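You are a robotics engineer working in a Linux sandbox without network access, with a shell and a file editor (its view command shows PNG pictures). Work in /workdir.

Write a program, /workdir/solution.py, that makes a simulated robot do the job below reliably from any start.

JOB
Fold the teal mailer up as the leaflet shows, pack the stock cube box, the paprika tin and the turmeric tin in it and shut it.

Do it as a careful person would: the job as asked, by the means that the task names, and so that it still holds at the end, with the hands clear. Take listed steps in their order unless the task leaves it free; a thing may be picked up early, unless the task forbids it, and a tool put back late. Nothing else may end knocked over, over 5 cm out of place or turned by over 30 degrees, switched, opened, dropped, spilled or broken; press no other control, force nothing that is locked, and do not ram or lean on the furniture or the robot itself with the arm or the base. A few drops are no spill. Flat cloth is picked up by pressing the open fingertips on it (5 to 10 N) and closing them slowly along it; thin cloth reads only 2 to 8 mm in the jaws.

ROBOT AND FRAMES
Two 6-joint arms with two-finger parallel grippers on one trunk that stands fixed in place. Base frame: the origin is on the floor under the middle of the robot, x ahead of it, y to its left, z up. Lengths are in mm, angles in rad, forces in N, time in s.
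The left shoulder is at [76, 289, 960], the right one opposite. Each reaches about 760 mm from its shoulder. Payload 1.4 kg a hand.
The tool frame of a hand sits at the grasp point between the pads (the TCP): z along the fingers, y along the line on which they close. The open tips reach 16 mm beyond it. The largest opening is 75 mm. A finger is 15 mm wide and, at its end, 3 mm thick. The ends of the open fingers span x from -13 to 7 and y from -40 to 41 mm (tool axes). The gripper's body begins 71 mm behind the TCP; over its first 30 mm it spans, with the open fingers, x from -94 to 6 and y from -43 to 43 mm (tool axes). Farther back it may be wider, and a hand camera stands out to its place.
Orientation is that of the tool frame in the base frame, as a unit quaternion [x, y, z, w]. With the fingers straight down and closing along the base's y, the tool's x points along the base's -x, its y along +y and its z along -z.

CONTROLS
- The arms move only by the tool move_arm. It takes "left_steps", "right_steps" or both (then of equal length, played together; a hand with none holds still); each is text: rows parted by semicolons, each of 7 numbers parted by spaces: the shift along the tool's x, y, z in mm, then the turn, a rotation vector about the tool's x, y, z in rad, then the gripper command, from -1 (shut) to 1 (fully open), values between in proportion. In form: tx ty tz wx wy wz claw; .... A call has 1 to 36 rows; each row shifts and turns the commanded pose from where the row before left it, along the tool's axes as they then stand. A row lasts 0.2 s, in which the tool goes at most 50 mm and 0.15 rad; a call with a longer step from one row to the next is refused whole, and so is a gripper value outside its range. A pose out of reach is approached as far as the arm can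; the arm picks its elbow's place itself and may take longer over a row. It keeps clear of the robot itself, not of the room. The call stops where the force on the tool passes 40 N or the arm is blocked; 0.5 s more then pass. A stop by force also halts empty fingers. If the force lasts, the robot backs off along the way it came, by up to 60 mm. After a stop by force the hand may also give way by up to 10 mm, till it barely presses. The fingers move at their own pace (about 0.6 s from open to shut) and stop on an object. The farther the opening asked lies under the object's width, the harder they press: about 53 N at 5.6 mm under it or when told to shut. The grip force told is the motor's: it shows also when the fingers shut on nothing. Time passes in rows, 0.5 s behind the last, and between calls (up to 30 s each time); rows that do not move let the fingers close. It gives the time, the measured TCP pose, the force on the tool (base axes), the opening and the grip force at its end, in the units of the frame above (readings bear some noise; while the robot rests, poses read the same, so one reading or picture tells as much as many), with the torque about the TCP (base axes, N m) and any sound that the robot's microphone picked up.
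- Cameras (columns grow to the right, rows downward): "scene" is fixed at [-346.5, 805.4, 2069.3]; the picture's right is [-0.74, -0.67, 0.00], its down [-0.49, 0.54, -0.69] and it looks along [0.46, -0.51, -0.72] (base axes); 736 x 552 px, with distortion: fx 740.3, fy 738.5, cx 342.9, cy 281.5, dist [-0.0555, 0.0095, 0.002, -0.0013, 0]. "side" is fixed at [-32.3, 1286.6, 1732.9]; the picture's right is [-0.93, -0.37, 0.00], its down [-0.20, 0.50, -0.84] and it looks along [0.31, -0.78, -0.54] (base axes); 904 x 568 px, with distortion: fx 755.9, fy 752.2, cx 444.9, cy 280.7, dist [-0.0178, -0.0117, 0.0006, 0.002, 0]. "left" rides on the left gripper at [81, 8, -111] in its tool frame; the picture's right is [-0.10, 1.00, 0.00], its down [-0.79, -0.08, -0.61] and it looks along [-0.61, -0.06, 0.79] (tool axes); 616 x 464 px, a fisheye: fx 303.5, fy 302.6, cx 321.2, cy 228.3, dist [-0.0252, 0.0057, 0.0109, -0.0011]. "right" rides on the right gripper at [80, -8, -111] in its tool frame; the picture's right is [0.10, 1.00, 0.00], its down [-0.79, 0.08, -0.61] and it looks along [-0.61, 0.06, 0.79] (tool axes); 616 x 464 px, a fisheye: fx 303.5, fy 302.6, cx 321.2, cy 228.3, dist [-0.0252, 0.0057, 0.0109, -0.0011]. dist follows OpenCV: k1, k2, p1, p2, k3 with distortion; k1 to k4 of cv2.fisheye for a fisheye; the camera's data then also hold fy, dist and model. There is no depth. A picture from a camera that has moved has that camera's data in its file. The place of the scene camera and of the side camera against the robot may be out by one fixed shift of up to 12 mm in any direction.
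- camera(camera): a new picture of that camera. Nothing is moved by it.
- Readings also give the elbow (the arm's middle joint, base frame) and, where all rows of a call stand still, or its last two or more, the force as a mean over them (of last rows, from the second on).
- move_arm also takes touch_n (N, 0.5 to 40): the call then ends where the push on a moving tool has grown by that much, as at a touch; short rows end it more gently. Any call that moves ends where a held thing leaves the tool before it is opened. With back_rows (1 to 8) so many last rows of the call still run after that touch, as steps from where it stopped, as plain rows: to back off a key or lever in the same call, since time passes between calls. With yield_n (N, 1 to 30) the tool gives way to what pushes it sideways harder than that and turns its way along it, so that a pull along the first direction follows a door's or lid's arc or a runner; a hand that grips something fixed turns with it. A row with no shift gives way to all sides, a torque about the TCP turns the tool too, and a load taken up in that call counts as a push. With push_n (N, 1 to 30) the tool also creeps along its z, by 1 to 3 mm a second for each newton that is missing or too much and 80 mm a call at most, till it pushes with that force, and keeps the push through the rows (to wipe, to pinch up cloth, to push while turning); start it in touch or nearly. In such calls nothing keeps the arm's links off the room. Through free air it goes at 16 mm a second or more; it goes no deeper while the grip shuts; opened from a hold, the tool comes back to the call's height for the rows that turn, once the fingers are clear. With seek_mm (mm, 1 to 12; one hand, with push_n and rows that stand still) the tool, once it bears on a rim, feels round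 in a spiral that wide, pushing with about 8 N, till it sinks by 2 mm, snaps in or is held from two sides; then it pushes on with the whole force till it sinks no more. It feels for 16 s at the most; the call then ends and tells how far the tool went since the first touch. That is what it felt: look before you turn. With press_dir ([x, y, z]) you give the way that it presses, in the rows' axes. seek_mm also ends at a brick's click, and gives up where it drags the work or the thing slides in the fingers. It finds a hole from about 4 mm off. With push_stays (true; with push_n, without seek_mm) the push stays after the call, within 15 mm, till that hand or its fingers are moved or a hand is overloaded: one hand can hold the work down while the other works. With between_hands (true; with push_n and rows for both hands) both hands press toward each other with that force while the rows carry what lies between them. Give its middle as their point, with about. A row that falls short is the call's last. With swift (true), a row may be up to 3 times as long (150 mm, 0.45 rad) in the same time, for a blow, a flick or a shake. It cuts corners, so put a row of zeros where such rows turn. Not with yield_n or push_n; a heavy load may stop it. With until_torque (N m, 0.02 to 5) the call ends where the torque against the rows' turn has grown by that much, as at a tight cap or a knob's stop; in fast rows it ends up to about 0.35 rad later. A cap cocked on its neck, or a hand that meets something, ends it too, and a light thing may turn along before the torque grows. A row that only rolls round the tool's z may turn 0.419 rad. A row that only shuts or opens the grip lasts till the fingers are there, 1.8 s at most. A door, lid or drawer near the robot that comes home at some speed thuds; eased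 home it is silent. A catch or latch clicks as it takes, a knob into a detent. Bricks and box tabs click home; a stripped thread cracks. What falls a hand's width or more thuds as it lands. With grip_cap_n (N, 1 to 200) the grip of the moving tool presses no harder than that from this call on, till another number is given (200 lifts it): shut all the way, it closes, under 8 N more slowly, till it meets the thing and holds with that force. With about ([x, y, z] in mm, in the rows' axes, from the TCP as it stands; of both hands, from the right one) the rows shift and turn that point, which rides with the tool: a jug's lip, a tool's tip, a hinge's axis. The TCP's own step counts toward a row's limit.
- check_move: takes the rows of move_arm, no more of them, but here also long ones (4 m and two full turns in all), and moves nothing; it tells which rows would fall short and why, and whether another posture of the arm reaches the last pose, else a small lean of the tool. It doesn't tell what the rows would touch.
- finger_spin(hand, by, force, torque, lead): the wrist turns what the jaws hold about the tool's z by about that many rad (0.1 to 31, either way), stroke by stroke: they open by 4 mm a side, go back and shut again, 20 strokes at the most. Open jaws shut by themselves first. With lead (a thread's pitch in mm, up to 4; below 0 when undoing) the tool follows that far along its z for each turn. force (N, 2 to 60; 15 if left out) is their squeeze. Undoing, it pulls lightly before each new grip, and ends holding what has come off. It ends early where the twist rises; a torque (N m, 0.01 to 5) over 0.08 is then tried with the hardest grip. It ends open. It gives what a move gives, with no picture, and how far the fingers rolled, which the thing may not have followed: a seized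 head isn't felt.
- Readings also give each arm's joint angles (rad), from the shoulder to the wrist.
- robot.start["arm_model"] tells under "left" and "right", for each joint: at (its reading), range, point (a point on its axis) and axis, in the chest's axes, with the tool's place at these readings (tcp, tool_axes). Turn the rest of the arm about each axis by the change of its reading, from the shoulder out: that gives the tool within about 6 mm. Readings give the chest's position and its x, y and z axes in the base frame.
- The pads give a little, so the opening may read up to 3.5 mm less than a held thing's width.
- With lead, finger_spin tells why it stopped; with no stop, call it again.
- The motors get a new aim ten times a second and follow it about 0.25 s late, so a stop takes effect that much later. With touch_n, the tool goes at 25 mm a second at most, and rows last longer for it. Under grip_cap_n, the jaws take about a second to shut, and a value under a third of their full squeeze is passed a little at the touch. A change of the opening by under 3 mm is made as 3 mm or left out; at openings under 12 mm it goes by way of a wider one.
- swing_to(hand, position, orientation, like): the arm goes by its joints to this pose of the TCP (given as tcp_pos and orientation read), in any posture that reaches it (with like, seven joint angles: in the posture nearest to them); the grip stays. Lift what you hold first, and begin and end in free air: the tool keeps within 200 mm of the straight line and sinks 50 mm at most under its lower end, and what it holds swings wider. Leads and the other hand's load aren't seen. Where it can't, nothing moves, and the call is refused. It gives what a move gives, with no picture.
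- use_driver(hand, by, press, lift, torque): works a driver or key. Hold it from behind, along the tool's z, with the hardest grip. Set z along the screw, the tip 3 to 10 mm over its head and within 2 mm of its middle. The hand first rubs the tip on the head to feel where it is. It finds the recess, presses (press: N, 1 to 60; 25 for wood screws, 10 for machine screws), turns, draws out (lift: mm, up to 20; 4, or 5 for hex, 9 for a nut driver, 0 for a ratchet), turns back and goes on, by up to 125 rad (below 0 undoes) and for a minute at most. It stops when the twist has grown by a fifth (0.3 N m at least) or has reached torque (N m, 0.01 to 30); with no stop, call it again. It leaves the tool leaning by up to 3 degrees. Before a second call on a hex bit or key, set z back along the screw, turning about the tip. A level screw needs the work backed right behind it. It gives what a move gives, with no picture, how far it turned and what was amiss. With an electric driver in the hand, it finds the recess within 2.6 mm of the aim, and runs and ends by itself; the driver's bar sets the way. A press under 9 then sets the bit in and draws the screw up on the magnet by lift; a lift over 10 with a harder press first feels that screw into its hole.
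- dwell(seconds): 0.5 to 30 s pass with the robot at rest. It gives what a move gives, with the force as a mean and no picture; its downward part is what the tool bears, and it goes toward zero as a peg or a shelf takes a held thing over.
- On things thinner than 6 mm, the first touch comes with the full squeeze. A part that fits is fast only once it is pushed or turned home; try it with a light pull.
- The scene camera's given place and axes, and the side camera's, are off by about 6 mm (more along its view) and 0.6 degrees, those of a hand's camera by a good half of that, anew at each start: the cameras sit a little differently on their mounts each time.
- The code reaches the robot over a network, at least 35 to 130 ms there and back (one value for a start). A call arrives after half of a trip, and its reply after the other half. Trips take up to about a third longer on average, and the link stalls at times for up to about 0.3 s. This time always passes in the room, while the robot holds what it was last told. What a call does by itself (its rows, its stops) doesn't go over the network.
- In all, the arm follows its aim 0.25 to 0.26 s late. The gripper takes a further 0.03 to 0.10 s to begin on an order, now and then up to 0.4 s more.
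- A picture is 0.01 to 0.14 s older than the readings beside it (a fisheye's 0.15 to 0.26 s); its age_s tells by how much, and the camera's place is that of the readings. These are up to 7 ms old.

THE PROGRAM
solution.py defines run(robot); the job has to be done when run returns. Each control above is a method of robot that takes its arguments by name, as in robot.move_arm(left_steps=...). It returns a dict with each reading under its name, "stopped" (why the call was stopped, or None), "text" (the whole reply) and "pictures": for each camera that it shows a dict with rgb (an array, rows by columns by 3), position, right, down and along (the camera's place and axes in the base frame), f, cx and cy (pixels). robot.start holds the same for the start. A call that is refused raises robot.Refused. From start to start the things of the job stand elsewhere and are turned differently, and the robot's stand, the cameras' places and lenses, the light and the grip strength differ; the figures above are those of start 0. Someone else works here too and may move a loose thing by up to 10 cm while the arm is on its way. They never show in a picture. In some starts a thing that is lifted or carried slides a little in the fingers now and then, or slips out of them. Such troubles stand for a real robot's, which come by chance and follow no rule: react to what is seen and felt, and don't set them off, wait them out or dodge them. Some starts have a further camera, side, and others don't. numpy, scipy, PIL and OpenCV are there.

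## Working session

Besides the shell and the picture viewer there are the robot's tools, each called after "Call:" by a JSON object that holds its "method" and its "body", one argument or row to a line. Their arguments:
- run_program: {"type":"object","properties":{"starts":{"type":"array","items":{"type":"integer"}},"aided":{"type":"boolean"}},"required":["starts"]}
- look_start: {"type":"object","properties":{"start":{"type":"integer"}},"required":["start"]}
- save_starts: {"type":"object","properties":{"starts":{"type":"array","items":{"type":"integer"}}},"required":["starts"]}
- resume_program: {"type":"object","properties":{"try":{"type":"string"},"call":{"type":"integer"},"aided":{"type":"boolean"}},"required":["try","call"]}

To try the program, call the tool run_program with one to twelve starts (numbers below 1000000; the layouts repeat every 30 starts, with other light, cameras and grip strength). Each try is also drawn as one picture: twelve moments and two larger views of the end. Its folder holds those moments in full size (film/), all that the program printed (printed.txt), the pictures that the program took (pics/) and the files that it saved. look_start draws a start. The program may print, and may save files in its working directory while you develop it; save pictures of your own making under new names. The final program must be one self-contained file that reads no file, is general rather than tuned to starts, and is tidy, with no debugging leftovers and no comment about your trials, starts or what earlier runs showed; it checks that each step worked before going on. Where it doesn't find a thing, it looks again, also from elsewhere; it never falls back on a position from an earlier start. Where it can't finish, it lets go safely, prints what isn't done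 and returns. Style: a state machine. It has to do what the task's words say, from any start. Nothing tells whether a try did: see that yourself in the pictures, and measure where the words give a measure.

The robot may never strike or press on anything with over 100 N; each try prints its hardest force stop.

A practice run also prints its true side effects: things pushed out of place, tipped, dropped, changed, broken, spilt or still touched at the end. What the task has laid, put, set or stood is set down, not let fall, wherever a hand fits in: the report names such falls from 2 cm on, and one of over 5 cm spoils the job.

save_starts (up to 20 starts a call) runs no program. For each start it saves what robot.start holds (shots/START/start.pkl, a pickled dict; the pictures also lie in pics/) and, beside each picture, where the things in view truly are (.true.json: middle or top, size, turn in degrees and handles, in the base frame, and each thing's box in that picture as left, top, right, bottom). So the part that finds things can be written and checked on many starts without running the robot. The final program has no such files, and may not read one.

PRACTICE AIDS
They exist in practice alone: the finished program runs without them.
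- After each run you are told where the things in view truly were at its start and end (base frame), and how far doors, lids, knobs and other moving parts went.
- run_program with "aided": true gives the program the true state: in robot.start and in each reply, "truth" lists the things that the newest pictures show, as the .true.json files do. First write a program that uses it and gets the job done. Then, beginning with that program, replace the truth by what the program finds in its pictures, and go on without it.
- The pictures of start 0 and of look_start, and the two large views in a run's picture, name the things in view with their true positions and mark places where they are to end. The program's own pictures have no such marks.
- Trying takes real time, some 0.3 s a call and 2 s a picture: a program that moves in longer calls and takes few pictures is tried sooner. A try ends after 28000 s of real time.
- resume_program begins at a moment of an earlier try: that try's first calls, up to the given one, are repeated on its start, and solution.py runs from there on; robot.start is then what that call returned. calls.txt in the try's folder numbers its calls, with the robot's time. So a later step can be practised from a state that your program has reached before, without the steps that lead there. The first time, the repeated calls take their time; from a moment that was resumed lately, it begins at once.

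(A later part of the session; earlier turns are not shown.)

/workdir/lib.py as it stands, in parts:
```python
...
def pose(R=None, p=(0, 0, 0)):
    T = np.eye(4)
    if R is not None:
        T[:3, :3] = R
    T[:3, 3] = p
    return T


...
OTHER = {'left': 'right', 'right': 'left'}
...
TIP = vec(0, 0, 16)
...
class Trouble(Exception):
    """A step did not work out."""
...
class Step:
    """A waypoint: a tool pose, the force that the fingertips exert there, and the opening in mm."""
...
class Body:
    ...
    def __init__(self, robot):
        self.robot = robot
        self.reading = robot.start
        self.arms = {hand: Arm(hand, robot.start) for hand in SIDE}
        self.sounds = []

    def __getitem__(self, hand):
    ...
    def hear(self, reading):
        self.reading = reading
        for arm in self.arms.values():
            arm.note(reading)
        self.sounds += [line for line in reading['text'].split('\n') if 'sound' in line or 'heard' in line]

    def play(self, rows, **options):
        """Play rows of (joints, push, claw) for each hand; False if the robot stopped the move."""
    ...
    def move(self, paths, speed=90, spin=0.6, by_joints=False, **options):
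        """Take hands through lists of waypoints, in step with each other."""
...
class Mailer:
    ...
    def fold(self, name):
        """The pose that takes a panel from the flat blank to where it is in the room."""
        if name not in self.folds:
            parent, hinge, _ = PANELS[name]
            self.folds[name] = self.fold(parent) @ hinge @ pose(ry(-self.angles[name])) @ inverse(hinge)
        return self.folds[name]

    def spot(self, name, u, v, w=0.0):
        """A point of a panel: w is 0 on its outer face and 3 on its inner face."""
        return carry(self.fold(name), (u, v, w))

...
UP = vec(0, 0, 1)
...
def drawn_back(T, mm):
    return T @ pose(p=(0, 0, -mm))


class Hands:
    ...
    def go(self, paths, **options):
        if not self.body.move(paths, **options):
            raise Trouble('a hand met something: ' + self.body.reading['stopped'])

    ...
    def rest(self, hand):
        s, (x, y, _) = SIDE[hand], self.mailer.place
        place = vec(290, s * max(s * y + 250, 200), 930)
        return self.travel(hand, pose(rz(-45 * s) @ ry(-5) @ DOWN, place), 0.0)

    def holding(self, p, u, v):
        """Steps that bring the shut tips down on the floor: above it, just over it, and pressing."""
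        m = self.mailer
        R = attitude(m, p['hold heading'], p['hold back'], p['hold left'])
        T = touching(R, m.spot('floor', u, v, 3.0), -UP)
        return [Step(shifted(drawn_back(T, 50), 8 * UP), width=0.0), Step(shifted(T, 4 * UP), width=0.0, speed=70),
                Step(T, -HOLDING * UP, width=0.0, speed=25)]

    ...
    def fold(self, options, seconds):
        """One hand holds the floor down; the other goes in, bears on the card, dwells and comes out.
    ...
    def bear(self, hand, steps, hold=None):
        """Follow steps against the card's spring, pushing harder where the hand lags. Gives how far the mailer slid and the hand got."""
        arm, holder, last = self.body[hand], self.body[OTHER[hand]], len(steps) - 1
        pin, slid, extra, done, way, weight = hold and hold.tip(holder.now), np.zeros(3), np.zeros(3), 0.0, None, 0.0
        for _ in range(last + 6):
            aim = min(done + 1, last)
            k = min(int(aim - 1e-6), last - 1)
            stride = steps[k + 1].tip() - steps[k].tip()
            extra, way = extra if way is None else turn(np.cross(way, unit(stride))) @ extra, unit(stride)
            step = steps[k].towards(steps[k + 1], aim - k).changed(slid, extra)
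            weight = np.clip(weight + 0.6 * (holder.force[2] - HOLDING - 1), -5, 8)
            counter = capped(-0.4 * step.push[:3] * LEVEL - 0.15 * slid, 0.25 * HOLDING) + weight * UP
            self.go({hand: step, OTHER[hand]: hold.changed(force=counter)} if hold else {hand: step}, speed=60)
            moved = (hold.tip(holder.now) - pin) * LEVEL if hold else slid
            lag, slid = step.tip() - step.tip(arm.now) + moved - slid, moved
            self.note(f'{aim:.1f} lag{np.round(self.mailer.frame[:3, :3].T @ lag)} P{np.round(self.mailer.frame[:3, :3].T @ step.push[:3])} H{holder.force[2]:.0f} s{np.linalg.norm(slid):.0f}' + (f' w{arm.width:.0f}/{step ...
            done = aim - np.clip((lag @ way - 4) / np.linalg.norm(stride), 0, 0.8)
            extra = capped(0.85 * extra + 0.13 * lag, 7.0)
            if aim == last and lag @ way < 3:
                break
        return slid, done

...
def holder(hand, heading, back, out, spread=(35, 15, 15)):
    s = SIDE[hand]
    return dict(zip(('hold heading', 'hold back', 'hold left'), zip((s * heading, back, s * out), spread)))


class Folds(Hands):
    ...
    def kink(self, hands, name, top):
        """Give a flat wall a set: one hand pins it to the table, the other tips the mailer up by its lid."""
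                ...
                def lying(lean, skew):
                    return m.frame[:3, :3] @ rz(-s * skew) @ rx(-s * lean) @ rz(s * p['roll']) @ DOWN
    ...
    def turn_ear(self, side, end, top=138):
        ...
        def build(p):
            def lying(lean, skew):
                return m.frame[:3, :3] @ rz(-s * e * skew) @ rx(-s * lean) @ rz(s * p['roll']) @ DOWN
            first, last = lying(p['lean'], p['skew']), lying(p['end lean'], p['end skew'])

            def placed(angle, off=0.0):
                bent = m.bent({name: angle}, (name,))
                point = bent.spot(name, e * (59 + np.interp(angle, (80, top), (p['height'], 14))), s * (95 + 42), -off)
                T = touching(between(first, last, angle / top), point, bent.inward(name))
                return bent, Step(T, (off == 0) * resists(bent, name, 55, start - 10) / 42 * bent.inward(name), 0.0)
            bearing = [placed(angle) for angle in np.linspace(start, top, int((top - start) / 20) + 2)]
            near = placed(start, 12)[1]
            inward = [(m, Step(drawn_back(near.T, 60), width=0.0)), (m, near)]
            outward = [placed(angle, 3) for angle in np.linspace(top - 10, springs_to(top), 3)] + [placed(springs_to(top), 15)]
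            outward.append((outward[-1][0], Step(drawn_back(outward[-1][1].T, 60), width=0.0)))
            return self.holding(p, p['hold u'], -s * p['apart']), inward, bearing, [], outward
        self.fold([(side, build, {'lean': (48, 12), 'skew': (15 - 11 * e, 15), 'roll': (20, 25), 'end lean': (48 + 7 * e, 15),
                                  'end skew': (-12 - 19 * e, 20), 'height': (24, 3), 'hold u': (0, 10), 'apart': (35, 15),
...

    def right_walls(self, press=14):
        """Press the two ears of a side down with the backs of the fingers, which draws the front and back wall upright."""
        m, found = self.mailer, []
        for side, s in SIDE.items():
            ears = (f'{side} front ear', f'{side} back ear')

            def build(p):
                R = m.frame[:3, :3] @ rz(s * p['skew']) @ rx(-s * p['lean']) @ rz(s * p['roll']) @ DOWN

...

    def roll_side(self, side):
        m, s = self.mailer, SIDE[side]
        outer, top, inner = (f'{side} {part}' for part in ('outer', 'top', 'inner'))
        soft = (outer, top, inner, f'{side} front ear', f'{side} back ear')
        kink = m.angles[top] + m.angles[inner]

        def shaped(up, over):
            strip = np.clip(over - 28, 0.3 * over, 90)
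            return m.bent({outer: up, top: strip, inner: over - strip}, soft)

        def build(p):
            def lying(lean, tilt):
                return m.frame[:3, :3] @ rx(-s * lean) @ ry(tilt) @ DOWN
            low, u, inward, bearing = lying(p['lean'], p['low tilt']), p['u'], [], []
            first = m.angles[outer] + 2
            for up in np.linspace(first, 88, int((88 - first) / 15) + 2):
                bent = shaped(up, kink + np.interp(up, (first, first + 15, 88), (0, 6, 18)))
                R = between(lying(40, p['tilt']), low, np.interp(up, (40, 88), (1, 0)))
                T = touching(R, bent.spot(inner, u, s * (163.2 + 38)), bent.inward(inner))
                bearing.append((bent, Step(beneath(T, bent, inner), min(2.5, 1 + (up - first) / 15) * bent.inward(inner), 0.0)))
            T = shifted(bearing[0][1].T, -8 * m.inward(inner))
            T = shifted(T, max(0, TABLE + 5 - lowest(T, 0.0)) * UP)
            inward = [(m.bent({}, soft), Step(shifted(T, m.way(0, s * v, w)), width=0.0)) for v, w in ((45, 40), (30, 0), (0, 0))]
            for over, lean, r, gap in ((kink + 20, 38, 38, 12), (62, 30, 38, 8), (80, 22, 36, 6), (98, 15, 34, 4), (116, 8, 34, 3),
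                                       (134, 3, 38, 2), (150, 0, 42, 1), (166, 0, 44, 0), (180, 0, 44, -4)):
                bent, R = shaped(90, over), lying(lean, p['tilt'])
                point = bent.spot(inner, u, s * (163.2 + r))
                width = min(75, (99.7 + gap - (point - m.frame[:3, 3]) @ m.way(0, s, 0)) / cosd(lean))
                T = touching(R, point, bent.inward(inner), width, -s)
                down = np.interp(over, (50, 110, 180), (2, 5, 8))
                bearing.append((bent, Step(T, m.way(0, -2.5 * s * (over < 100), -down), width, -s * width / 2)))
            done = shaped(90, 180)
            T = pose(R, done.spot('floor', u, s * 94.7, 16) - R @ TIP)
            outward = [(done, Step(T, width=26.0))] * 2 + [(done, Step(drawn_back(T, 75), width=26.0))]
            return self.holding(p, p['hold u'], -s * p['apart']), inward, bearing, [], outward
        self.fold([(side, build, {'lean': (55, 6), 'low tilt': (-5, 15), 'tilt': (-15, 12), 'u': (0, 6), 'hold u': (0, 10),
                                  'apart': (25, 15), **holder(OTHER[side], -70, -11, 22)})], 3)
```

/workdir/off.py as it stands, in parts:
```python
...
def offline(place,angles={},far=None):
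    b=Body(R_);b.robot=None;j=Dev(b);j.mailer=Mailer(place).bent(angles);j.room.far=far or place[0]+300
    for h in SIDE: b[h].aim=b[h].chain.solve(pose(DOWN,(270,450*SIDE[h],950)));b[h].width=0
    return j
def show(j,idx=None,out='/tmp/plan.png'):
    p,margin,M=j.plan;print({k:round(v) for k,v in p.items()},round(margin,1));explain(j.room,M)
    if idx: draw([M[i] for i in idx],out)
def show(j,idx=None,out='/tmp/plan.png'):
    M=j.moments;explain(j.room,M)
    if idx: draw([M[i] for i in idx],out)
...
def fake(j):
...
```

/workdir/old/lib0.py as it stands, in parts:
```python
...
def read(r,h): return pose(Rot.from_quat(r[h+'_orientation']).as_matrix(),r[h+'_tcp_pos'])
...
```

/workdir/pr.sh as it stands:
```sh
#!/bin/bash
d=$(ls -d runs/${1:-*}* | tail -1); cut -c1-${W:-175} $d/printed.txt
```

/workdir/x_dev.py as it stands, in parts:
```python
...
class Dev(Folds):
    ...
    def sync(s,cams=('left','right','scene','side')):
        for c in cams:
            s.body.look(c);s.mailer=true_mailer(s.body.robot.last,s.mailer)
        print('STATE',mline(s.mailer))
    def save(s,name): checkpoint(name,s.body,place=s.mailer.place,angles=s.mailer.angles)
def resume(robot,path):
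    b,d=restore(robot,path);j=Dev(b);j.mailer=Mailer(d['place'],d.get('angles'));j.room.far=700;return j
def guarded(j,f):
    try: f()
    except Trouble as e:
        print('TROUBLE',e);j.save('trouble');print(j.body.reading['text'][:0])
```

```bash
cd /workdir; python3 - <<'E'
s=open('src/h_folds.py').read()
a=s.index("    def right_walls(");b=s.index("    def roll_side(")
open('old/right_walls.py','w').write(s[a:b]);s=s[:a]+s[b:]
s=s.replace("strip = np.clip(over - 28, 0.3 * over, 90)","strip = np.clip(over - 22, 0.3 * over, 79)")
s=s.replace("(134, 3, 38, 2), (150, 0, 42, 1), (166, 0, 44, 0), (180, 0, 44, -4)):","(134, 3, 36, 2), (150, 0, 38, 1), (166, 0, 38, 0), (180, 0, 38, 0)):")
s=s.replace("down = np.interp(over, (50, 110, 180), (2, 5, 8))","down = np.interp(over, (50, 110, 180), (2, 4, 3))")
a=s.index("            done = shaped(90, 180)");b=s.index("            return self.holding(p, p['hold u'], -s * p['apart']), inward, bearing, [], outward\n        self.fold([(side, build, {'lean': (55, 6)")
s=s[:a]+'''            done = shaped(90, 180)
            tip = done.spot('floor', u, s * 95, 23)
            for lean in (0, -7, -13, -19, -25):
                T = pose(lying(lean, p['tilt']), tip + lean / 6 * UP) @ pose(p=-TIP)
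                bearing.append((done, Step(T, (lean / 4 - 4) * UP, 0.0)))
            T = pose(R, tip) @ pose(p=-TIP)
            outward = [(done, Step(T, width=26.0))] * 3 + [(done, Step(drawn_back(T, 70), width=26.0))]
'''+s[b:]
s=s.replace("{'lean': (55, 6), 'low tilt': (-5, 15), 'tilt': (-15, 12), 'u': (0, 6), 'hold u': (0, 10),\n                                  'apart': (25, 15), **holder(OTHER[side], -70, -11, 22)})], 3)",
"{'lean': (48, 6), 'low tilt': (-8, 15), 'tilt': (-22, 10), 'u': (0, 6), 'hold u': (0, 10),\n                                  'apart': (35, 15), **holder(OTHER[side], -60, -13, 28)})], 0.5)")
open('src/h_folds.py','w').write(s)
s=open('src/g_hands.py').read()
s=s.replace('''        if not self.body.move(paths, **options):
            raise Trouble(''','''        if not self.body.move(paths, **options) and 'left the tool' not in self.body.reading['stopped']:
            raise Trouble(''')
s=s.replace('''            if aim == last and lag @ way < 3:
                break
''','''            if self.body.clicks >= clicks + 2:
                return slid, last
            if aim == last and lag @ way < 3:
                break
''').replace("        for _ in range(last + 6):\n","        clicks = self.body.clicks\n        for _ in range(last + 6):\n")
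open('src/g_hands.py','w').write(s)
s=open('src/c_arm.py').read()
s=s.replace("        self.sounds = []\n","        self.sounds, self.clicks = [], 0\n")
s=s.replace("        self.sounds += [line for line in reading['text'].split('\\n') if 'sound' in line or 'heard' in line]\n",
"        heard = [line for line in reading['text'].split('\\n') if 'heard' in line]\n        self.sounds += heard\n        self.clicks += ' '.join(heard).count('click')\n")
open('src/c_arm.py','w').write(s)
E
cat src/[a-y]_*.py > lib.py; cat > /tmp/t.py <<'E'
exec(open('off.py').read())
A={'back':83,'front':82,'left wing':19,'left back ear':89,'right back ear':83,'left front ear':86,'right front ear':80,'right outer':10}
j=fake(offline((444,50,0),A,700));j.roll_side('right');show(j)
j.kink(['left'],'left outer',27);show(j);j.roll_side('left');show(j)
E
python3 /tmp/t.py | grep -v "card=[4-7]$"
cat > e.py <<'E'
def run(robot):
    j=resume(robot,'067_start11/ck_kink.pkl')
    def f():
        j.roll_side('right');j.sync();j.save('right')
        j.kink(['left'],'left outer',27);j.sync();j.save('kink')
        j.roll_side('left');j.rest('left');j.rest('right');j.sync();j.save('left')
    guarded(j,f)
E
./mk.sh x_dev.py e.py
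```

```text
   plan right 0.8 lean=49 low tilt=-15 tilt=-19 u=-3 hold u=-8 apart=39 hold heading=-48 hold back=-21 hold left=36
   1 l:card=1
   2 l:card=1
   3 l:card=1
   4 l:card=1
   5 l:card=1
   6 l:card=1
   7 l:card=1
   8 l:card=1
   9 l:card=1
   10 l:card=1
   11 l:card=1
   12 l:card=1
   13 l:card=1
   14 l:card=1
   15 l:card=1
   16 l:card=1 r:card=8
   23 l:card=1 r:card=6 arms=1
   plan pin left 10.6 [ 15.  -6. -27.  46.]
   plan grip right 0.7 [91. 65.]
   7 l:card=2
   8 l:card=2
   plan left 0.6 lean=45 low tilt=-18 tilt=-33 u=2 hold u=6 apart=21 hold heading=87 hold back=-7 hold left=-43
   22 r:card=7 arms=6
   23 r:card=7 arms=1
```

Call:
{"method": "resume_program", "body": {
  "try": "067_start11",
  "call": 326,
  "aided": true
}}

```text
start 11: the program ran to its end; ended at 728 s after 71 calls; force stops 0; side effects: kit box is still touched; kit box left side is still touched; kit box left inner is still touched; picture: runs/070_start11/film.png
truly, at the start (base frame, mm): teal mailer middle [364.0, 84.0, 741.0], turned -96.0 degrees; stock cube box middle [683.0, -249.0, 762.0], turned -71.0 degrees; teal mailer inside top [368.0, 84.0, 743.0], turned -96.0 degrees; paprika tin middle [603.0, -277.0, 762.0], turned -71.0 degrees; turmeric tin middle [523.0, -305.0, 762.0], turned -71.0 degrees; teal mailer front wall middle [277.0, 93.0, 741.0], turned to 0.0 degrees (shut 90.0, open 0.0); teal mailer right front ear middle [265.0, -27.0, 741.0], turned to -0.0 degrees (shut 90.0, open 0.0); teal mailer right outer wall middle [351.0, -43.0, 741.0], turned to -0.0 degrees (shut 90.0, open 0.0); teal mailer right wall top middle [347.0, -75.0, 741.0], turned to 0.0 degrees (shut 90.0, open 0.0); teal mailer right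 inner wall middle [344.0, -107.0, 741.0], turned to 0.0 degrees (shut 90.0, open 0.0); teal mailer left front ear middle [290.0, 214.0, 741.0], turned to -0.0 degrees (shut 90.0, open 0.0); teal mailer back wall middle [452.0, 75.0, 741.0], turned to -0.0 degrees (shut 90.0, open 0.0); teal mailer right back ear middle [437.0, -45.0, 741.0], turned to 0.0 degrees (shut 90.0, open 0.0); teal mailer left outer wall middle [377.0, 211.0, 741.0], turned to -0.0 degrees (shut 90.0, open 0.0); teal mailer left wall top middle [381.0, 243.0, 741.0], turned to 0.0 degrees (shut 90.0, open 0.0); teal mailer left back ear middle [463.0, 195.0, 741.0], turned to 0.0 degrees (shut 90.0, open 0.0)
truly, at the end (base frame, mm): teal mailer middle [487.0, 19.0, 742.0], turned -95.0 degrees; stock cube box middle [683.0, -249.0, 762.0], turned -71.0 degrees; teal mailer inside top [491.0, 19.0, 744.0], turned -95.0 degrees; paprika tin middle [603.0, -277.0, 762.0], turned -71.0 degrees; turmeric tin middle [523.0, -305.0, 762.0], turned -71.0 degrees; teal mailer left wall top middle [495.0, 116.0, 804.0], turned to 26.0 degrees (shut 90.0, open 0.0); teal mailer left inner wall middle [493.0, 94.0, 786.0], turned to 108.9 degrees (shut 90.0, open 0.0); teal mailer left outer wall middle [495.0, 117.0, 772.0], turned to 89.8 degrees (shut 90.0, open 0.0); teal mailer left back ear middle [533.0, 111.0, 775.0], turned to 89.5 degrees (shut 90.0, open 0.0); teal mailer left front ear middle [453.0, 117.0, 776.0], turned to 90.4 degrees (shut 90.0, open 0.0); teal mailer back wall middle [551.0, 14.0, 771.0], turned to 79.2 degrees (shut 90.0, open 0.0); teal mailer front wall middle [420.0, 25.0, 770.0], turned to 73.9 degrees (shut 90.0, open 0.0); teal mailer right back ear middle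 [517.0, -82.0, 774.0], turned to 82.4 degrees (shut 90.0, open 0.0); teal mailer right front ear middle [435.0, -79.0, 775.0], turned to 73.6 degrees (shut 90.0, open 0.0); teal mailer left lid wing middle [567.0, 118.0, 859.0], turned to 25.3 degrees (shut 90.0, open 0.0); teal mailer right outer wall middle [476.0, -108.0, 745.0], turned to 7.1 degrees (shut 90.0, open 0.0)
truly, parts that move: teal mailer front wall turns from 90 (shut) to 0 (open) degrees: 0 at the start, 0 to 90.8 on the way, 73.9 at the end; teal mailer right front ear turns from 90 (shut) to 0 (open) degrees: -0 at the start, -0 to 79.1 on the way, 73.6 at the end; teal mailer right outer wall turns from 90 (shut) to 0 (open) degrees: -0 at the start, -0 to 10.5 on the way, 7.1 at the end; teal mailer right wall top turns from 90 (shut) to 0 (open) degrees: 0 at the start, -1.9 to 0.3 on the way, -0.5 at the end; teal mailer right inner wall turns from 90 (shut) to 0 (open) degrees: 0 at the start, -1.5 to 0.5 on the way, 0.5 at the end; teal mailer left front ear turns from 90 (shut) to 0 (open) degrees: -0 at the start, -0 to 102.5 on the way, 90.4 at the end; teal mailer back wall turns from 90 (shut) to 0 (open) degrees: -0 at the start, -0 to 83.3 on the way, 79.2 at the end; teal mailer right back ear turns from 90 (shut) to 0 (open) degrees: 0 at the start, 0 to 82.6 on the way, 82.4 at the end
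-1] P[1 1 -1] H15 s1 w50/50 
  9.8 lag[3 -5 0] P[1 2 -1] H14 s1 w53/53 
  10.8 lag[4 -6 2] P[1 2 -2] H14 s1 w50/49 M(484,15,-5) 
  11.8 lag[1 8 6] P[1 0 -2] H16 s0 w43/44 
  12.8 lag[-1 -1 2] P[1 1 -1] H16 s1 w38/38 
  13.8 lag[2 -1 2] P[1 1 -2] H15 s0 w31/31 
  14.8 lag[2 -4 3] P[1 2 -2] H15 s1 w21/21 
  15.8 lag[2 0 4] P[1 1 -2] H15 s1 w12/12 
  16.8 lag[2 0 4] P[1 1 -2] H15 s1 w2/2 
  17.8 lag[3 10 8] P[1 -1 -4] H14 s0 F=69 eLF=38 
  18.8 lag[4 4 9] P[2 1 -4] H15 s0 M(485,15,-5) F=65 eLF=43 
  19.8 lag[3 -1 10] P[2 1 -5] H16 s1 F=61 eLF=45 
  20.8 lag[4 1 11] P[2 1 -6] H15 s1 F=56 eLF=48 
  21.0 lag[4 2 11] P[2 1 -5] H15 s1 F=57 
  held 
STATE (479.9,20.4,-3.9) F=69 B=83 flap=1 eLF=54 eRF=74 eLB=89 eRB=82 oR=6 wL=20
CHECKPOINT right call 360
  plan pin left 4.0 [7 29 -14 48] M(480,20,-4) F=69 eLF=54 eRF=74 
  plan grip right -10.6 [93 54] 
  took w2.3 M(479,23,742,-4) F=72 eLF=58 flap=3 
  tipped F[-0.4 0.2 12.6] M(480,23,756,-4,t9) B=82 oL=9 
  tipped F[-1 1 14] M(480,26,766,-4,t15) oL=15 flap=2 
  tipped F[1.4 1.5 13.8] M(480,30,780,-4,t23) oL=23 
  held 
  free M(480,23,754,-4,t7) F=71 oL=7 
STATE (483.7,24.0,-4.0) F=71 B=83 flap=1 eLF=58 eRF=74 eLB=89 eRB=82 oL=7 oR=6 wL=20
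CHECKPOINT kink call 376
  plan left -0.3 lean=46 low tilt=-3 tilt=-27 u=5 hold u=-5 apart=29 hold heading=92 hold back=-18 hold left=-42 M(484,24,-4) 
  1.0 lag[1 -9 -11] P[0 0 1] H13 s1 M(485,24,-5) B=83 oR=7 
  1.6 lag[1 -7 2] P[0 -2 0] H16 s1 M(485,23,-5) oL=11 
  2.6 lag[0 -1 -4] P[0 -3 0] H16 s1 oL=22 tL=10 iL=9 
  3.6 lag[3 8 3] P[0 -3 -1] H13 s1 eLF=64 oL=39 tL=9 iL=8 
  4.6 lag[4 4 5] P[1 -2 -0] H15 s1 eLF=74 oL=54 tL=8 iL=7 
  5.6 lag[2 2 2] P[1 -2 -0] H15 s1 eLF=81 oL=69 tL=7 iL=6 
  6.6 lag[1 1 -0] P[1 -1 -0] H16 s2 eLF=87 oL=83 
  7.6 lag[-1 -1 1] P[1 -2 -1] H15 s1 w20/20 eLF=91 eLB=90 oL=90 
  8.6 lag[-1 5 -4] P[1 -2 -2] H14 s1 w46/46 eLF=96 eLB=105 oL=92 tL=24 iL=14 
  9.6 lag[-1 4 -3] P[1 -2 -2] H16 s2 w53/53 F=72 eLF=101 tL=52 
  10.6 lag[-1 4 -3] P[0 -1 -3] H15 s1 w50/50 F=73 eLF=102 eLB=103 tL=57 iL=26 
  11.6 lag[-1 1 -3] P[0 0 -4] H15 s2 w44/45 B=79 eLF=98 eLB=94 oL=91 tL=47 iL=58 wL=25 
  12.6 lag[-4 1 -5] P[0 1 -4] H16 s2 w40/40 eLF=96 eLB=95 tL=38 iL=81 
  13.5 lag[-2 0 -11] P[-1 2 -4] H14 s2 w33/34 M(486,23,-5) eLF=94 eLB=94 tL=32 iL=96 
  14.0 lag[-3 0 -15] P[-1 2 -4] H15 s2 w30/29 eLF=93 tL=28 iL=103 
TROUBLE a hand met something: stopped in row 1 (right hand): the arm was blocked; the commanded pose is now the measured one
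CHECKPOINT trouble call 397
```

```bash
cd /workdir && ls && wc -l src/*.py && W=170 ./pr.sh 070 | head -50
```

```text
e.py
g1.py
g2.py
g3.py
guard_data.pkl
guard_fit.pkl
lib.py
mk.sh
mont.py
off.py
old
parts.py
pics
pr.sh
rect.py
runs
shots
solution.py
src
start0
summ.py
top.py
x_cal.py
x_dev.py
x_f.py
x_pin2.py
x_pin3.py
x_pinch.py
x_util.py
  153 src/a_geom.py
  122 src/b_cam.py
  180 src/c_arm.py
   69 src/d_flat.py
  104 src/e_model.py
  186 src/f_room.py
  223 src/g_hands.py
  281 src/h_folds.py
   73 src/z_dev.py
 1391 total
  plan right 4.1 lean=44 low tilt=-21 tilt=-36 u=-5 hold u=-2 apart=46 hold heading=-50 hold back=-14 hold left=34 M(444,50,0) F=82 eRF=79 eLB=89 eRB=83 oR=10 wL=20 
  1.0 lag[-4 -2 -7] P[0 0 1] H15 s0 M(484,16,-5) F=70 eLF=37 eRB=82 
  1.8 lag[3 -5 -2] P[0 1 1] H14 s0 oR=6 
  2.8 lag[-1 -6 -5] P[0 1 1] H16 s2 
  3.8 lag[2 1 -3] P[0 0 0] H15 s1 
  4.8 lag[0 -5 -3] P[0 1 0] H14 s2 
  5.8 lag[2 2 -1] P[0 0 -0] H14 s1 
  6.8 lag[-1 -4 -2] P[0 1 -1] H16 s2 B=83 
  7.8 lag[6 3 8] P[0 1 -1] H16 s1 w26/26 
  8.8 lag[-1 -3 -1] P[1 1 -1] H15 s1 w50/50 
  9.8 lag[3 -5 0] P[1 2 -1] H14 s1 w53/53 
  10.8 lag[4 -6 2] P[1 2 -2] H14 s1 w50/49 M(484,15,-5) 
  11.8 lag[1 8 6] P[1 0 -2] H16 s0 w43/44 
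  12.8 lag[-1 -1 2] P[1 1 -1] H16 s1 w38/38 
  13.8 lag[2 -1 2] P[1 1 -2] H15 s0 w31/31 
  14.8 lag[2 -4 3] P[1 2 -2] H15 s1 w21/21 
  15.8 lag[2 0 4] P[1 1 -2] H15 s1 w12/12 
  16.8 lag[2 0 4] P[1 1 -2] H15 s1 w2/2 
  17.8 lag[3 10 8] P[1 -1 -4] H14 s0 F=69 eLF=38 
  18.8 lag[4 4 9] P[2 1 -4] H15 s0 M(485,15,-5) F=65 eLF=43 
  19.8 lag[3 -1 10] P[2 1 -5] H16 s1 F=61 eLF=45 
  20.8 lag[4 1 11] P[2 1 -6] H15 s1 F=56 eLF=48 
  21.0 lag[4 2 11] P[2 1 -5] H15 s1 F=57 
  held 
STATE (479.9,20.4,-3.9) F=69 B=83 flap=1 eLF=54 eRF=74 eLB=89 eRB=82 oR=6 wL=20
CHECKPOINT right call 360
  plan pin left 4.0 [7 29 -14 48] M(480,20,-4) F=69 eLF=54 eRF=74 
  plan grip right -10.6 [93 54] 
  took w2.3 M(479,23,742,-4) F=72 eLF=58 flap=3 
  tipped F[-0.4 0.2 12.6] M(480,23,756,-4,t9) B=82 oL=9 
  tipped F[-1 1 14] M(480,26,766,-4,t15) oL=15 flap=2 
  tipped F[1.4 1.5 13.8] M(480,30,780,-4,t23) oL=23 
  held 
  free M(480,23,754,-4,t7) F=71 oL=7 
STATE (483.7,24.0,-4.0) F=71 B=83 flap=1 eLF=58 eRF=74 eLB=89 eRB=82 oL=7 oR=6 wL=20
CHECKPOINT kink call 376
  plan left -0.3 lean=46 low tilt=-3 tilt=-27 u=5 hold u=-5 apart=29 hold heading=92 hold back=-18 hold left=-42 M(484,24,-4) 
  1.0 lag[1 -9 -11] P[0 0 1] H13 s1 M(485,24,-5) B=83 oR=7 
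  1.6 lag[1 -7 2] P[0 -2 0] H16 s1 M(485,23,-5) oL=11 
  2.6 lag[0 -1 -4] P[0 -3 0] H16 s1 oL=22 tL=10 iL=9 
  3.6 lag[3 8 3] P[0 -3 -1] H13 s1 eLF=64 oL=39 tL=9 iL=8 
  4.6 lag[4 4 5] P[1 -2 -0] H15 s1 eLF=74 oL=54 tL=8 iL=7 
  5.6 lag[2 2 2] P[1 -2 -0] H15 s1 eLF=81 oL=69 tL=7 iL=6 
  6.6 lag[1 1 -0] P[1 -1 -0] H16 s2 eLF=87 oL=83 
  7.6 lag[-1 -1 1] P[1 -2 -1] H15 s1 w20/20 eLF=91 eLB=90 oL=90 
  8.6 lag[-1 5 -4] P[1 -2 -2] H14 s1 w46/46 eLF=96 eLB=105 oL=92 tL=24 iL=14 
  9.6 lag[-1 4 -3] P[1 -2 -2] H16 s2 w53/53 F=72 eLF=101 tL=52 
  10.6 lag[-1 4 -3] P[0 -1 -3] H15 s1 w50/50 F=73 eLF=102 eLB=103 tL=57 iL=26 
  11.6 lag[-1 1 -3] P[0 0 -4] H15 s2 w44/45 B=79 eLF=98 eLB=94 oL=91 tL=47 iL=58 wL=25 
  12.6 lag[-4 1 -5] P[0 1 -4] H16 s2 w40/40 eLF=96 eLB=95 tL=38 iL=81 
```

```bash
cd /workdir && cat src/e_model.py src/f_room.py
```

```text
# ---------------------------------------------------------------- the mailer

def mirror(points):
    return [(u, -v) for u, v in points[::-1]]


def cut_panels():
    """Name: parent, hinge and outline of each panel in the flat blank (u to the lid, v to the left)."""
    panels = {}

    def add(name, parent, origin, heading, outline):
        panels[name] = (parent, pose(rz(heading), (*origin, 1.5)), np.array(outline, float))

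    for name, parent, u, half in (
            ('floor', None, 0, [(-59, 98.2), (59, 98.2)]),
            ('front', 'floor', -59, [(-107, 3), (-110, 7), (-117, 10), (-117, 95), (-59, 95)]),
            ('back', 'floor', 59, [(59, 95), (117, 95)]),
            ('lid', 'back', 117, [(117, 88), (231.5, 88)]),
            ('flap', 'lid', 231.5, [(231.5, 83), (265, 83), (277, 77), (283, 63)])):
        add(name, parent, (u, 0), 180 * (u < 0), half + mirror(half))
    ear = [(64, 95), (64, 148), (66, 150), (99, 150), (112, 127), (114.5, 95)]
    for name, parent, v, outline in (
            ('front ear', 'front', 95, [(-u, v) for u, v in ear[::-1]]),
            ('back ear', 'back', 95, ear),
            ('outer', 'floor', 98.2, [(-60, 98.2), (-60, 156.3), (60, 156.3), (60, 98.2)]),
            ('top', 'outer', 156.3, [(-57, 156.3), (-56, 163.2), (56, 163.2), (57, 156.3)]),
            ('inner', 'top', 163.2, [(-56, 163.2), (-53, 219), (53, 219), (56, 163.2)]),
            ('wing', 'lid', 87, [(121, 87), (125, 101), (135, 114), (150, 126), (167, 136), (207, 136), (224, 87)])):
        for hand, s in SIDE.items():
            add(f'{hand} {name}', parent if parent in panels else f'{hand} {parent}', (0, s * v), 90 * s,
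                outline if s > 0 else mirror(outline))
    return panels


PANELS = cut_panels()


def rim(outline, spacing):
    """Points round an outline, with the direction of the edge at each."""
    points, along = [], []
    for a, b in zip(outline, np.roll(outline, -1, 0)):
        count = int(np.ceil(np.linalg.norm(b - a) / spacing))
        points += list(a + np.arange(count)[:, None] / count * (b - a))
        along += [unit(b - a)] * count
    return np.array(points), np.array(along)


def cover(outline, height):
    """Points on an outline and spread over its inside."""
    low, high = outline.min(0), outline.max(0)
    grid = [(u, v) for u in np.arange(low[0] + 9, high[0], 13) for v in np.arange(low[1] + 9, high[1], 13)
            if cv2.pointPolygonTest(outline.astype(np.float32), (float(u), float(v)), True) > 4]
    points = np.vstack([rim(outline, 6)[0], np.reshape(grid, (-1, 2))])
    return np.c_[points, np.full(len(points), height)]


COVERS = {name: cover(panel[2], 1.5) for name, panel in PANELS.items()}


class Mailer:
    """Where the mailer is (x, y, yaw in degrees) and how far each panel is folded."""

    def __init__(self, place, angles=None, yielding=(), raised=np.eye(4)):
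        self.place, self.yielding, self.raised = vec(*place), yielding, raised
        self.angles = dict(angles or dict.fromkeys(PANELS, 0.0))
        self.frame = frame_of(self.place) @ raised
        self.folds, self.points = {None: self.frame}, None

    def bent(self, changes, yielding=()):
        """The same mailer with other angles; yielding panels are ones that a finger may push aside."""
        return Mailer(self.place, {**self.angles, **changes}, yielding, self.raised)

    def hoisted(self, lift, place):
        return Mailer(place, self.angles, self.yielding, pose(p=(0, 0, lift)))

    def tipped(self, name, angle, bend):
        """The same mailer tipped up about a crease of its floor, which is bent by some angle."""
        hinge = PANELS[name][1]
        return Mailer(self.place, {**self.angles, name: bend}, (), hinge @ pose(ry(angle)) @ inverse(hinge))

    def fold(self, name):
        """The pose that takes a panel from the flat blank to where it is in the room."""
        if name not in self.folds:
            parent, hinge, _ = PANELS[name]
            self.folds[name] = self.fold(parent) @ hinge @ pose(ry(-self.angles[name])) @ inverse(hinge)
        return self.folds[name]

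    def spot(self, name, u, v, w=0.0):
        """A point of a panel: w is 0 on its outer face and 3 on its inner face."""
        return carry(self.fold(name), (u, v, w))

    def inward(self, name):
        return self.fold(name)[:3, 2]

    def way(self, u, v, w):
        return self.frame[:3, :3] @ vec(u, v, w)

    def cloud(self):
        if self.points is None:
            self.points = np.vstack([carry(self.fold(name), COVERS[name]) for name in PANELS
                                     if name not in self.yielding])
        return self.points


# ---------------------------------------------------------------- keeping clear

def block(xs, ys, zs):
    return [(x, y, z) for x in xs for y in ys for z in zs]


def faces(corners):
    return np.unique(ConvexHull(corners).equations.round(4), axis=0)


FINGERTIP = np.array(block((-5, 6), (0, 3), (16,)), float)
FINGER = np.vstack([FINGERTIP, block((-33, 6), (0, 10), (-21,)), block((-75, 6), (0, 26), (-62, -71))])
PALM = np.array(block((-94, 6), (0, 43), (-56, -101)), float)
CAMERA = np.array(block((74, 102), (0, 20), (-95, -138)) + block((0,), (0, 8), (-117, -130)), float)
SOLIDS = [faces(FINGER), faces(PALM * (1, 2, 1) - (0, 43, 0)), faces(np.vstack([CAMERA, CAMERA * (1, -1, 1)]))]
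FINGER_BALLS = np.array([(4, 1, 18, 5), (5, 10, -21, 5), (-33, 10, -17, 5), (-4, 27, -62, 5),
                         (-62, 17, -47, 6), (-93, 18, -58, 5)], float)
HAND_BALLS = np.array([(x, s * y, z, r) for s in (-1, 1) for x, y, z, r in
                       ((1, 38, -80, 4), (-93, 32, -79, 7), (-40, 42, -89, 6), (-22, 12, -86, 26), (-66, 12, -86, 26))]
                      + [(90, 0, -126, 18), (86, 0, -102, 9), (48, 0, -123, 9), (17, 0, -124, 8),
                         (-45, 0, -122, 32), (-45, 0, -157, 32)], float)
WRIST_BALLS = np.array([(17, 7, 1538, 41), (-46, 1, 1541, 36), (13, 0, 1482, 47)], float)
FOREARM_BALLS = np.array([(15, -6, 1467, 44), (31, -3, 1422, 28), (28, 0, 1390, 30), (28, 0, 1360, 31),
                          (33, -10, 1310, 34), (38, -30, 1266, 40)], float)
UPPER_BALLS = np.array([(80, 0, 960, 48), (78, 0, 1011, 48), (80, 4, 1075, 48), (86, 4, 1132, 47), (75, 28, 1237, 88)], float)
RADII = np.concatenate([b[:, 3] for b in (UPPER_BALLS, FINGER_BALLS, FINGER_BALLS, HAND_BALLS, WRIST_BALLS, FOREARM_BALLS)])
TRUNK_FRONT, TRUNK_HIGH = 161.0, 867.0
CLEARANCE = vec(2, 8, 14, 14, 14, 14, 14, 8)


def balls(chain, q, width):
    """Centres of the balls that stand for an arm and its hand."""
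    moved, s = chain.links(q), chain.side
    finger = FINGER_BALLS[:, :3] + (0, width / 2, 0)
    return np.vstack([carry(moved[1], (UPPER_BALLS[:, :3] + (0, 300, 0)) * (1, s, 1)),
                      carry(moved[5] @ chain.tool, np.vstack([finger, finger * (1, -1, 1), HAND_BALLS[:, :3]])),
                      carry(moved[3], (WRIST_BALLS[:, :3] + (0, 300, 0)) * (1, s, 1)),
                      carry(moved[2], (FOREARM_BALLS[:, :3] + (0, 300, 0)) * (1, s, 1))])


def gap_between(a, b):
    return (np.sqrt(((a[:, None] - b[None]) ** 2).sum(2)) - RADII[:, None] - RADII[None]).min()


def gap_to_points(T, width, points, ease):
    """The hand's distance from points; near the fingertips, which are meant to touch, it counts as more."""
    P = (points - T[:3, 3]) @ T[:3, :3]
    P = P[(np.abs(P[:, 1]) < 85) & (np.abs(P[:, 0]) < 125) & (P[:, 2] < 40) & (P[:, 2] > -165)]
    if not len(P):
        return 25.0
    Q = np.c_[P[:, 0], np.abs(P[:, 1]) - width / 2, P[:, 2]]
    gaps = [(X @ F[:, :3].T + F[:, 3]).max(1) for X, F in zip((Q, P, P), SOLIDS)]
    gaps[0] += np.maximum(0, ease * (1 - np.linalg.norm(Q - TIP, axis=1) / 32))
    return min(g.min() for g in gaps)


def gap_to_trunk(centres):
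    x, z = centres[:, 0] - TRUNK_FRONT, centres[:, 2] - TRUNK_HIGH
    return (np.hypot(np.maximum(x, 0), np.maximum(z, 0)) + np.minimum(np.maximum(x, z), 0) - RADII).min() - 4


def gap_to_table(T, width):
    corners = np.vstack([FINGER[4:] + (0, width / 2, 0), PALM, CAMERA])
    return (corners[:, [0, 2]] @ T[2, [0, 2]] - np.abs(corners[:, 1] * T[2, 1])).min() + T[2, 3] - TABLE


class Room:
    """What the arms have to keep clear of."""

    def __init__(self, body):
        self.body = body
        self.far = 900.0
        self.things = np.zeros((0, 3))

    def gaps(self, hand, T, width, mailer, ease=20.0, q=None):
        """Margins in mm (joint limits, trunk, leaflet, table, mailer, goods), and the arm's balls."""
        arm = self.body[hand]
        q = arm.chain.solve(T) - arm.errors[:6] if q is None else q
        centres = balls(arm.chain, q, width)
        x, z = centres[:, 0], centres[:, 2]
        cloud = mailer.cloud()
        tall = cloud[::3][cloud[::3, 2] > TABLE + 45]
        card = gap_to_points(T, width, cloud, ease) - 1.5
        if len(tall):
            card = min(card, (np.sqrt(((centres[-11:, None] - tall) ** 2).sum(2)).min(1) - RADII[-11:]).min())
        return vec(120 * leeway(q), gap_to_trunk(centres), (self.far + 0.4 * (z - TABLE) - x - RADII).min() + 5,
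                   gap_to_table(T, width), card, gap_to_points(T, width, self.things, 4.0)), centres

    def ordered(self, hand, step):
        """The arm's balls at the pose that is commanded for a step, which is what the robot's own guard goes by."""
        arm = self.body[hand]
        q = arm.joints_for(step.T, False)
        return balls(arm.chain, q + arm.torques(q, step.push) * (1 / STIFFNESS + FLEX), step.width)

    def standing(self, hand):
        """The balls of an arm at rest: where it is, and where it is commanded to be."""
        arm = self.body[hand]
        return balls(arm.chain, arm.aim, arm.width), balls(arm.chain, arm.chain.solve(arm.sent), arm.width)

    def margins(self, moments):
        """Margins of moments, each a mailer and the steps that one hand or both are at."""
        out, known = [], {}
        for mailer, steps in moments:
            centres, orders = {}, {}
            for hand in SIDE:
                if hand in steps:
                    step = steps[hand]
                    gaps, centres[hand] = self.gaps(hand, step.T, step.width, mailer)
                    if id(step) not in known:
                        known[id(step)] = self.ordered(hand, step)
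                    orders[hand] = known[id(step)]
                    gaps[1] = min(gaps[1], gap_to_trunk(orders[hand]))
                    out += list(gaps)
                else:
                    if hand not in known:
                        known[hand] = self.standing(hand)
                    centres[hand], orders[hand] = known[hand]
            out.append(min(gap_between(*centres.values()), gap_between(*orders.values())) - 8)
        return np.array(out)

    def best(self, build, free, tries=350):
        """Choose free values, given as (usual, spread), so that the moments built from them keep clear."""
        usual, spread = np.array(list(free.values()), float).T
        rng = np.random.default_rng(0)

        def cost(x):
            margins = self.margins(build(dict(zip(free, usual + spread * x))))
            tight = np.maximum(0, 14 - margins) / 7
            return (tight ** 2).sum() / 4 + tight.max() ** 3 + 0.25 * (x ** 2).sum() + (x ** 4).sum() / 4, margins.min()
        x, size = np.zeros(len(free)), 0.4
        least, margin = cost(x)
        for done in range(tries):
            if margin > 10 - 8 * done / tries and done > tries / 10:
                break
            trial = x + size * rng.normal(size=len(x)) * (rng.random(len(x)) < 0.5)
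            value, gap = cost(trial)
            if value < least:
                x, least, margin, size = trial, value, gap, min(0.7, size * 1.4)
            else:
                size = max(0.06, size * 0.96)
        return dict(zip(free, usual + spread * x)), margin

    def route(self, hand, goal, width, mailer):
        """Poses by which a hand gets to a goal, moving by its joints: trees grow from both ends till they meet."""
        arm, other, rng = self.body[hand], self.standing(OTHER[hand]), np.random.default_rng(0)
        widths, ends = {round(width), round(arm.width)}, (arm.aim, arm.joints_for(goal))

        def placed(q):
            return arm.true_pose(q, np.zeros(6))

        def margin(q):
            found = [self.gaps(hand, placed(q), w, mailer, 0.0, q) for w in widths]
            return np.min([np.r_[gaps, [gap_between(centres, them) - 6 for them in other]] for gaps, centres in found], 0)
        at_ends = [margin(q) - 2 for q in ends]

        def reach(a, b):
            count = 1 + int(np.abs(b - a).max() / 0.05)
            for k in range(count):
                q = a + (b - a) * (k + 1) / count
                eased = [least + 30 * max(0, np.abs(q - end).max() - 0.5) for end, least in zip(ends, at_ends)]
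                if any(margin(q) < np.min([CLEARANCE, *eased], 0)):
                    return k / count
            return 1.0
        trees, path = ([[ends[0]]], [[ends[1]]]), list(ends) if reach(*ends) == 1 else None
        for attempt in range(0 if path else 900):
            k = attempt % 2
            branch = trees[k][int(len(trees[k]) * rng.random() ** 0.6)]
            T = placed(branch[-1])
            R = between(T[:3, :3], placed(ends[1 - k])[:3, :3], rng.uniform(-0.5, 0.6))
            q = arm.joints_for(pose(R, T[:3, 3] + rng.normal(size=3) * 70 + (0, 40 * SIDE[hand], 40)))
            q = branch[-1] + reach(branch[-1], q) * (q - branch[-1])
            if np.abs(q - branch[-1]).max() > 0.08:
                trees[k].append(branch + [q])
                near = min(trees[1 - k], key=lambda way: np.linalg.norm(way[-1] - q))
                if reach(q, near[-1]) == 1:
                    path = (branch + [q] + near[::-1])[::1 - 2 * k]
                    break
        if path is None:
            raise Trouble(f'no clear way for the {hand} hand')
        vias, i = [], 0
        while i < len(path) - 1:
            i = next(n for n in range(len(path) - 1, i, -1) if n == i + 1 or reach(path[i], path[n]) == 1)
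            vias.append(placed(path[i]))
        return vias[:-1] + [goal]
```

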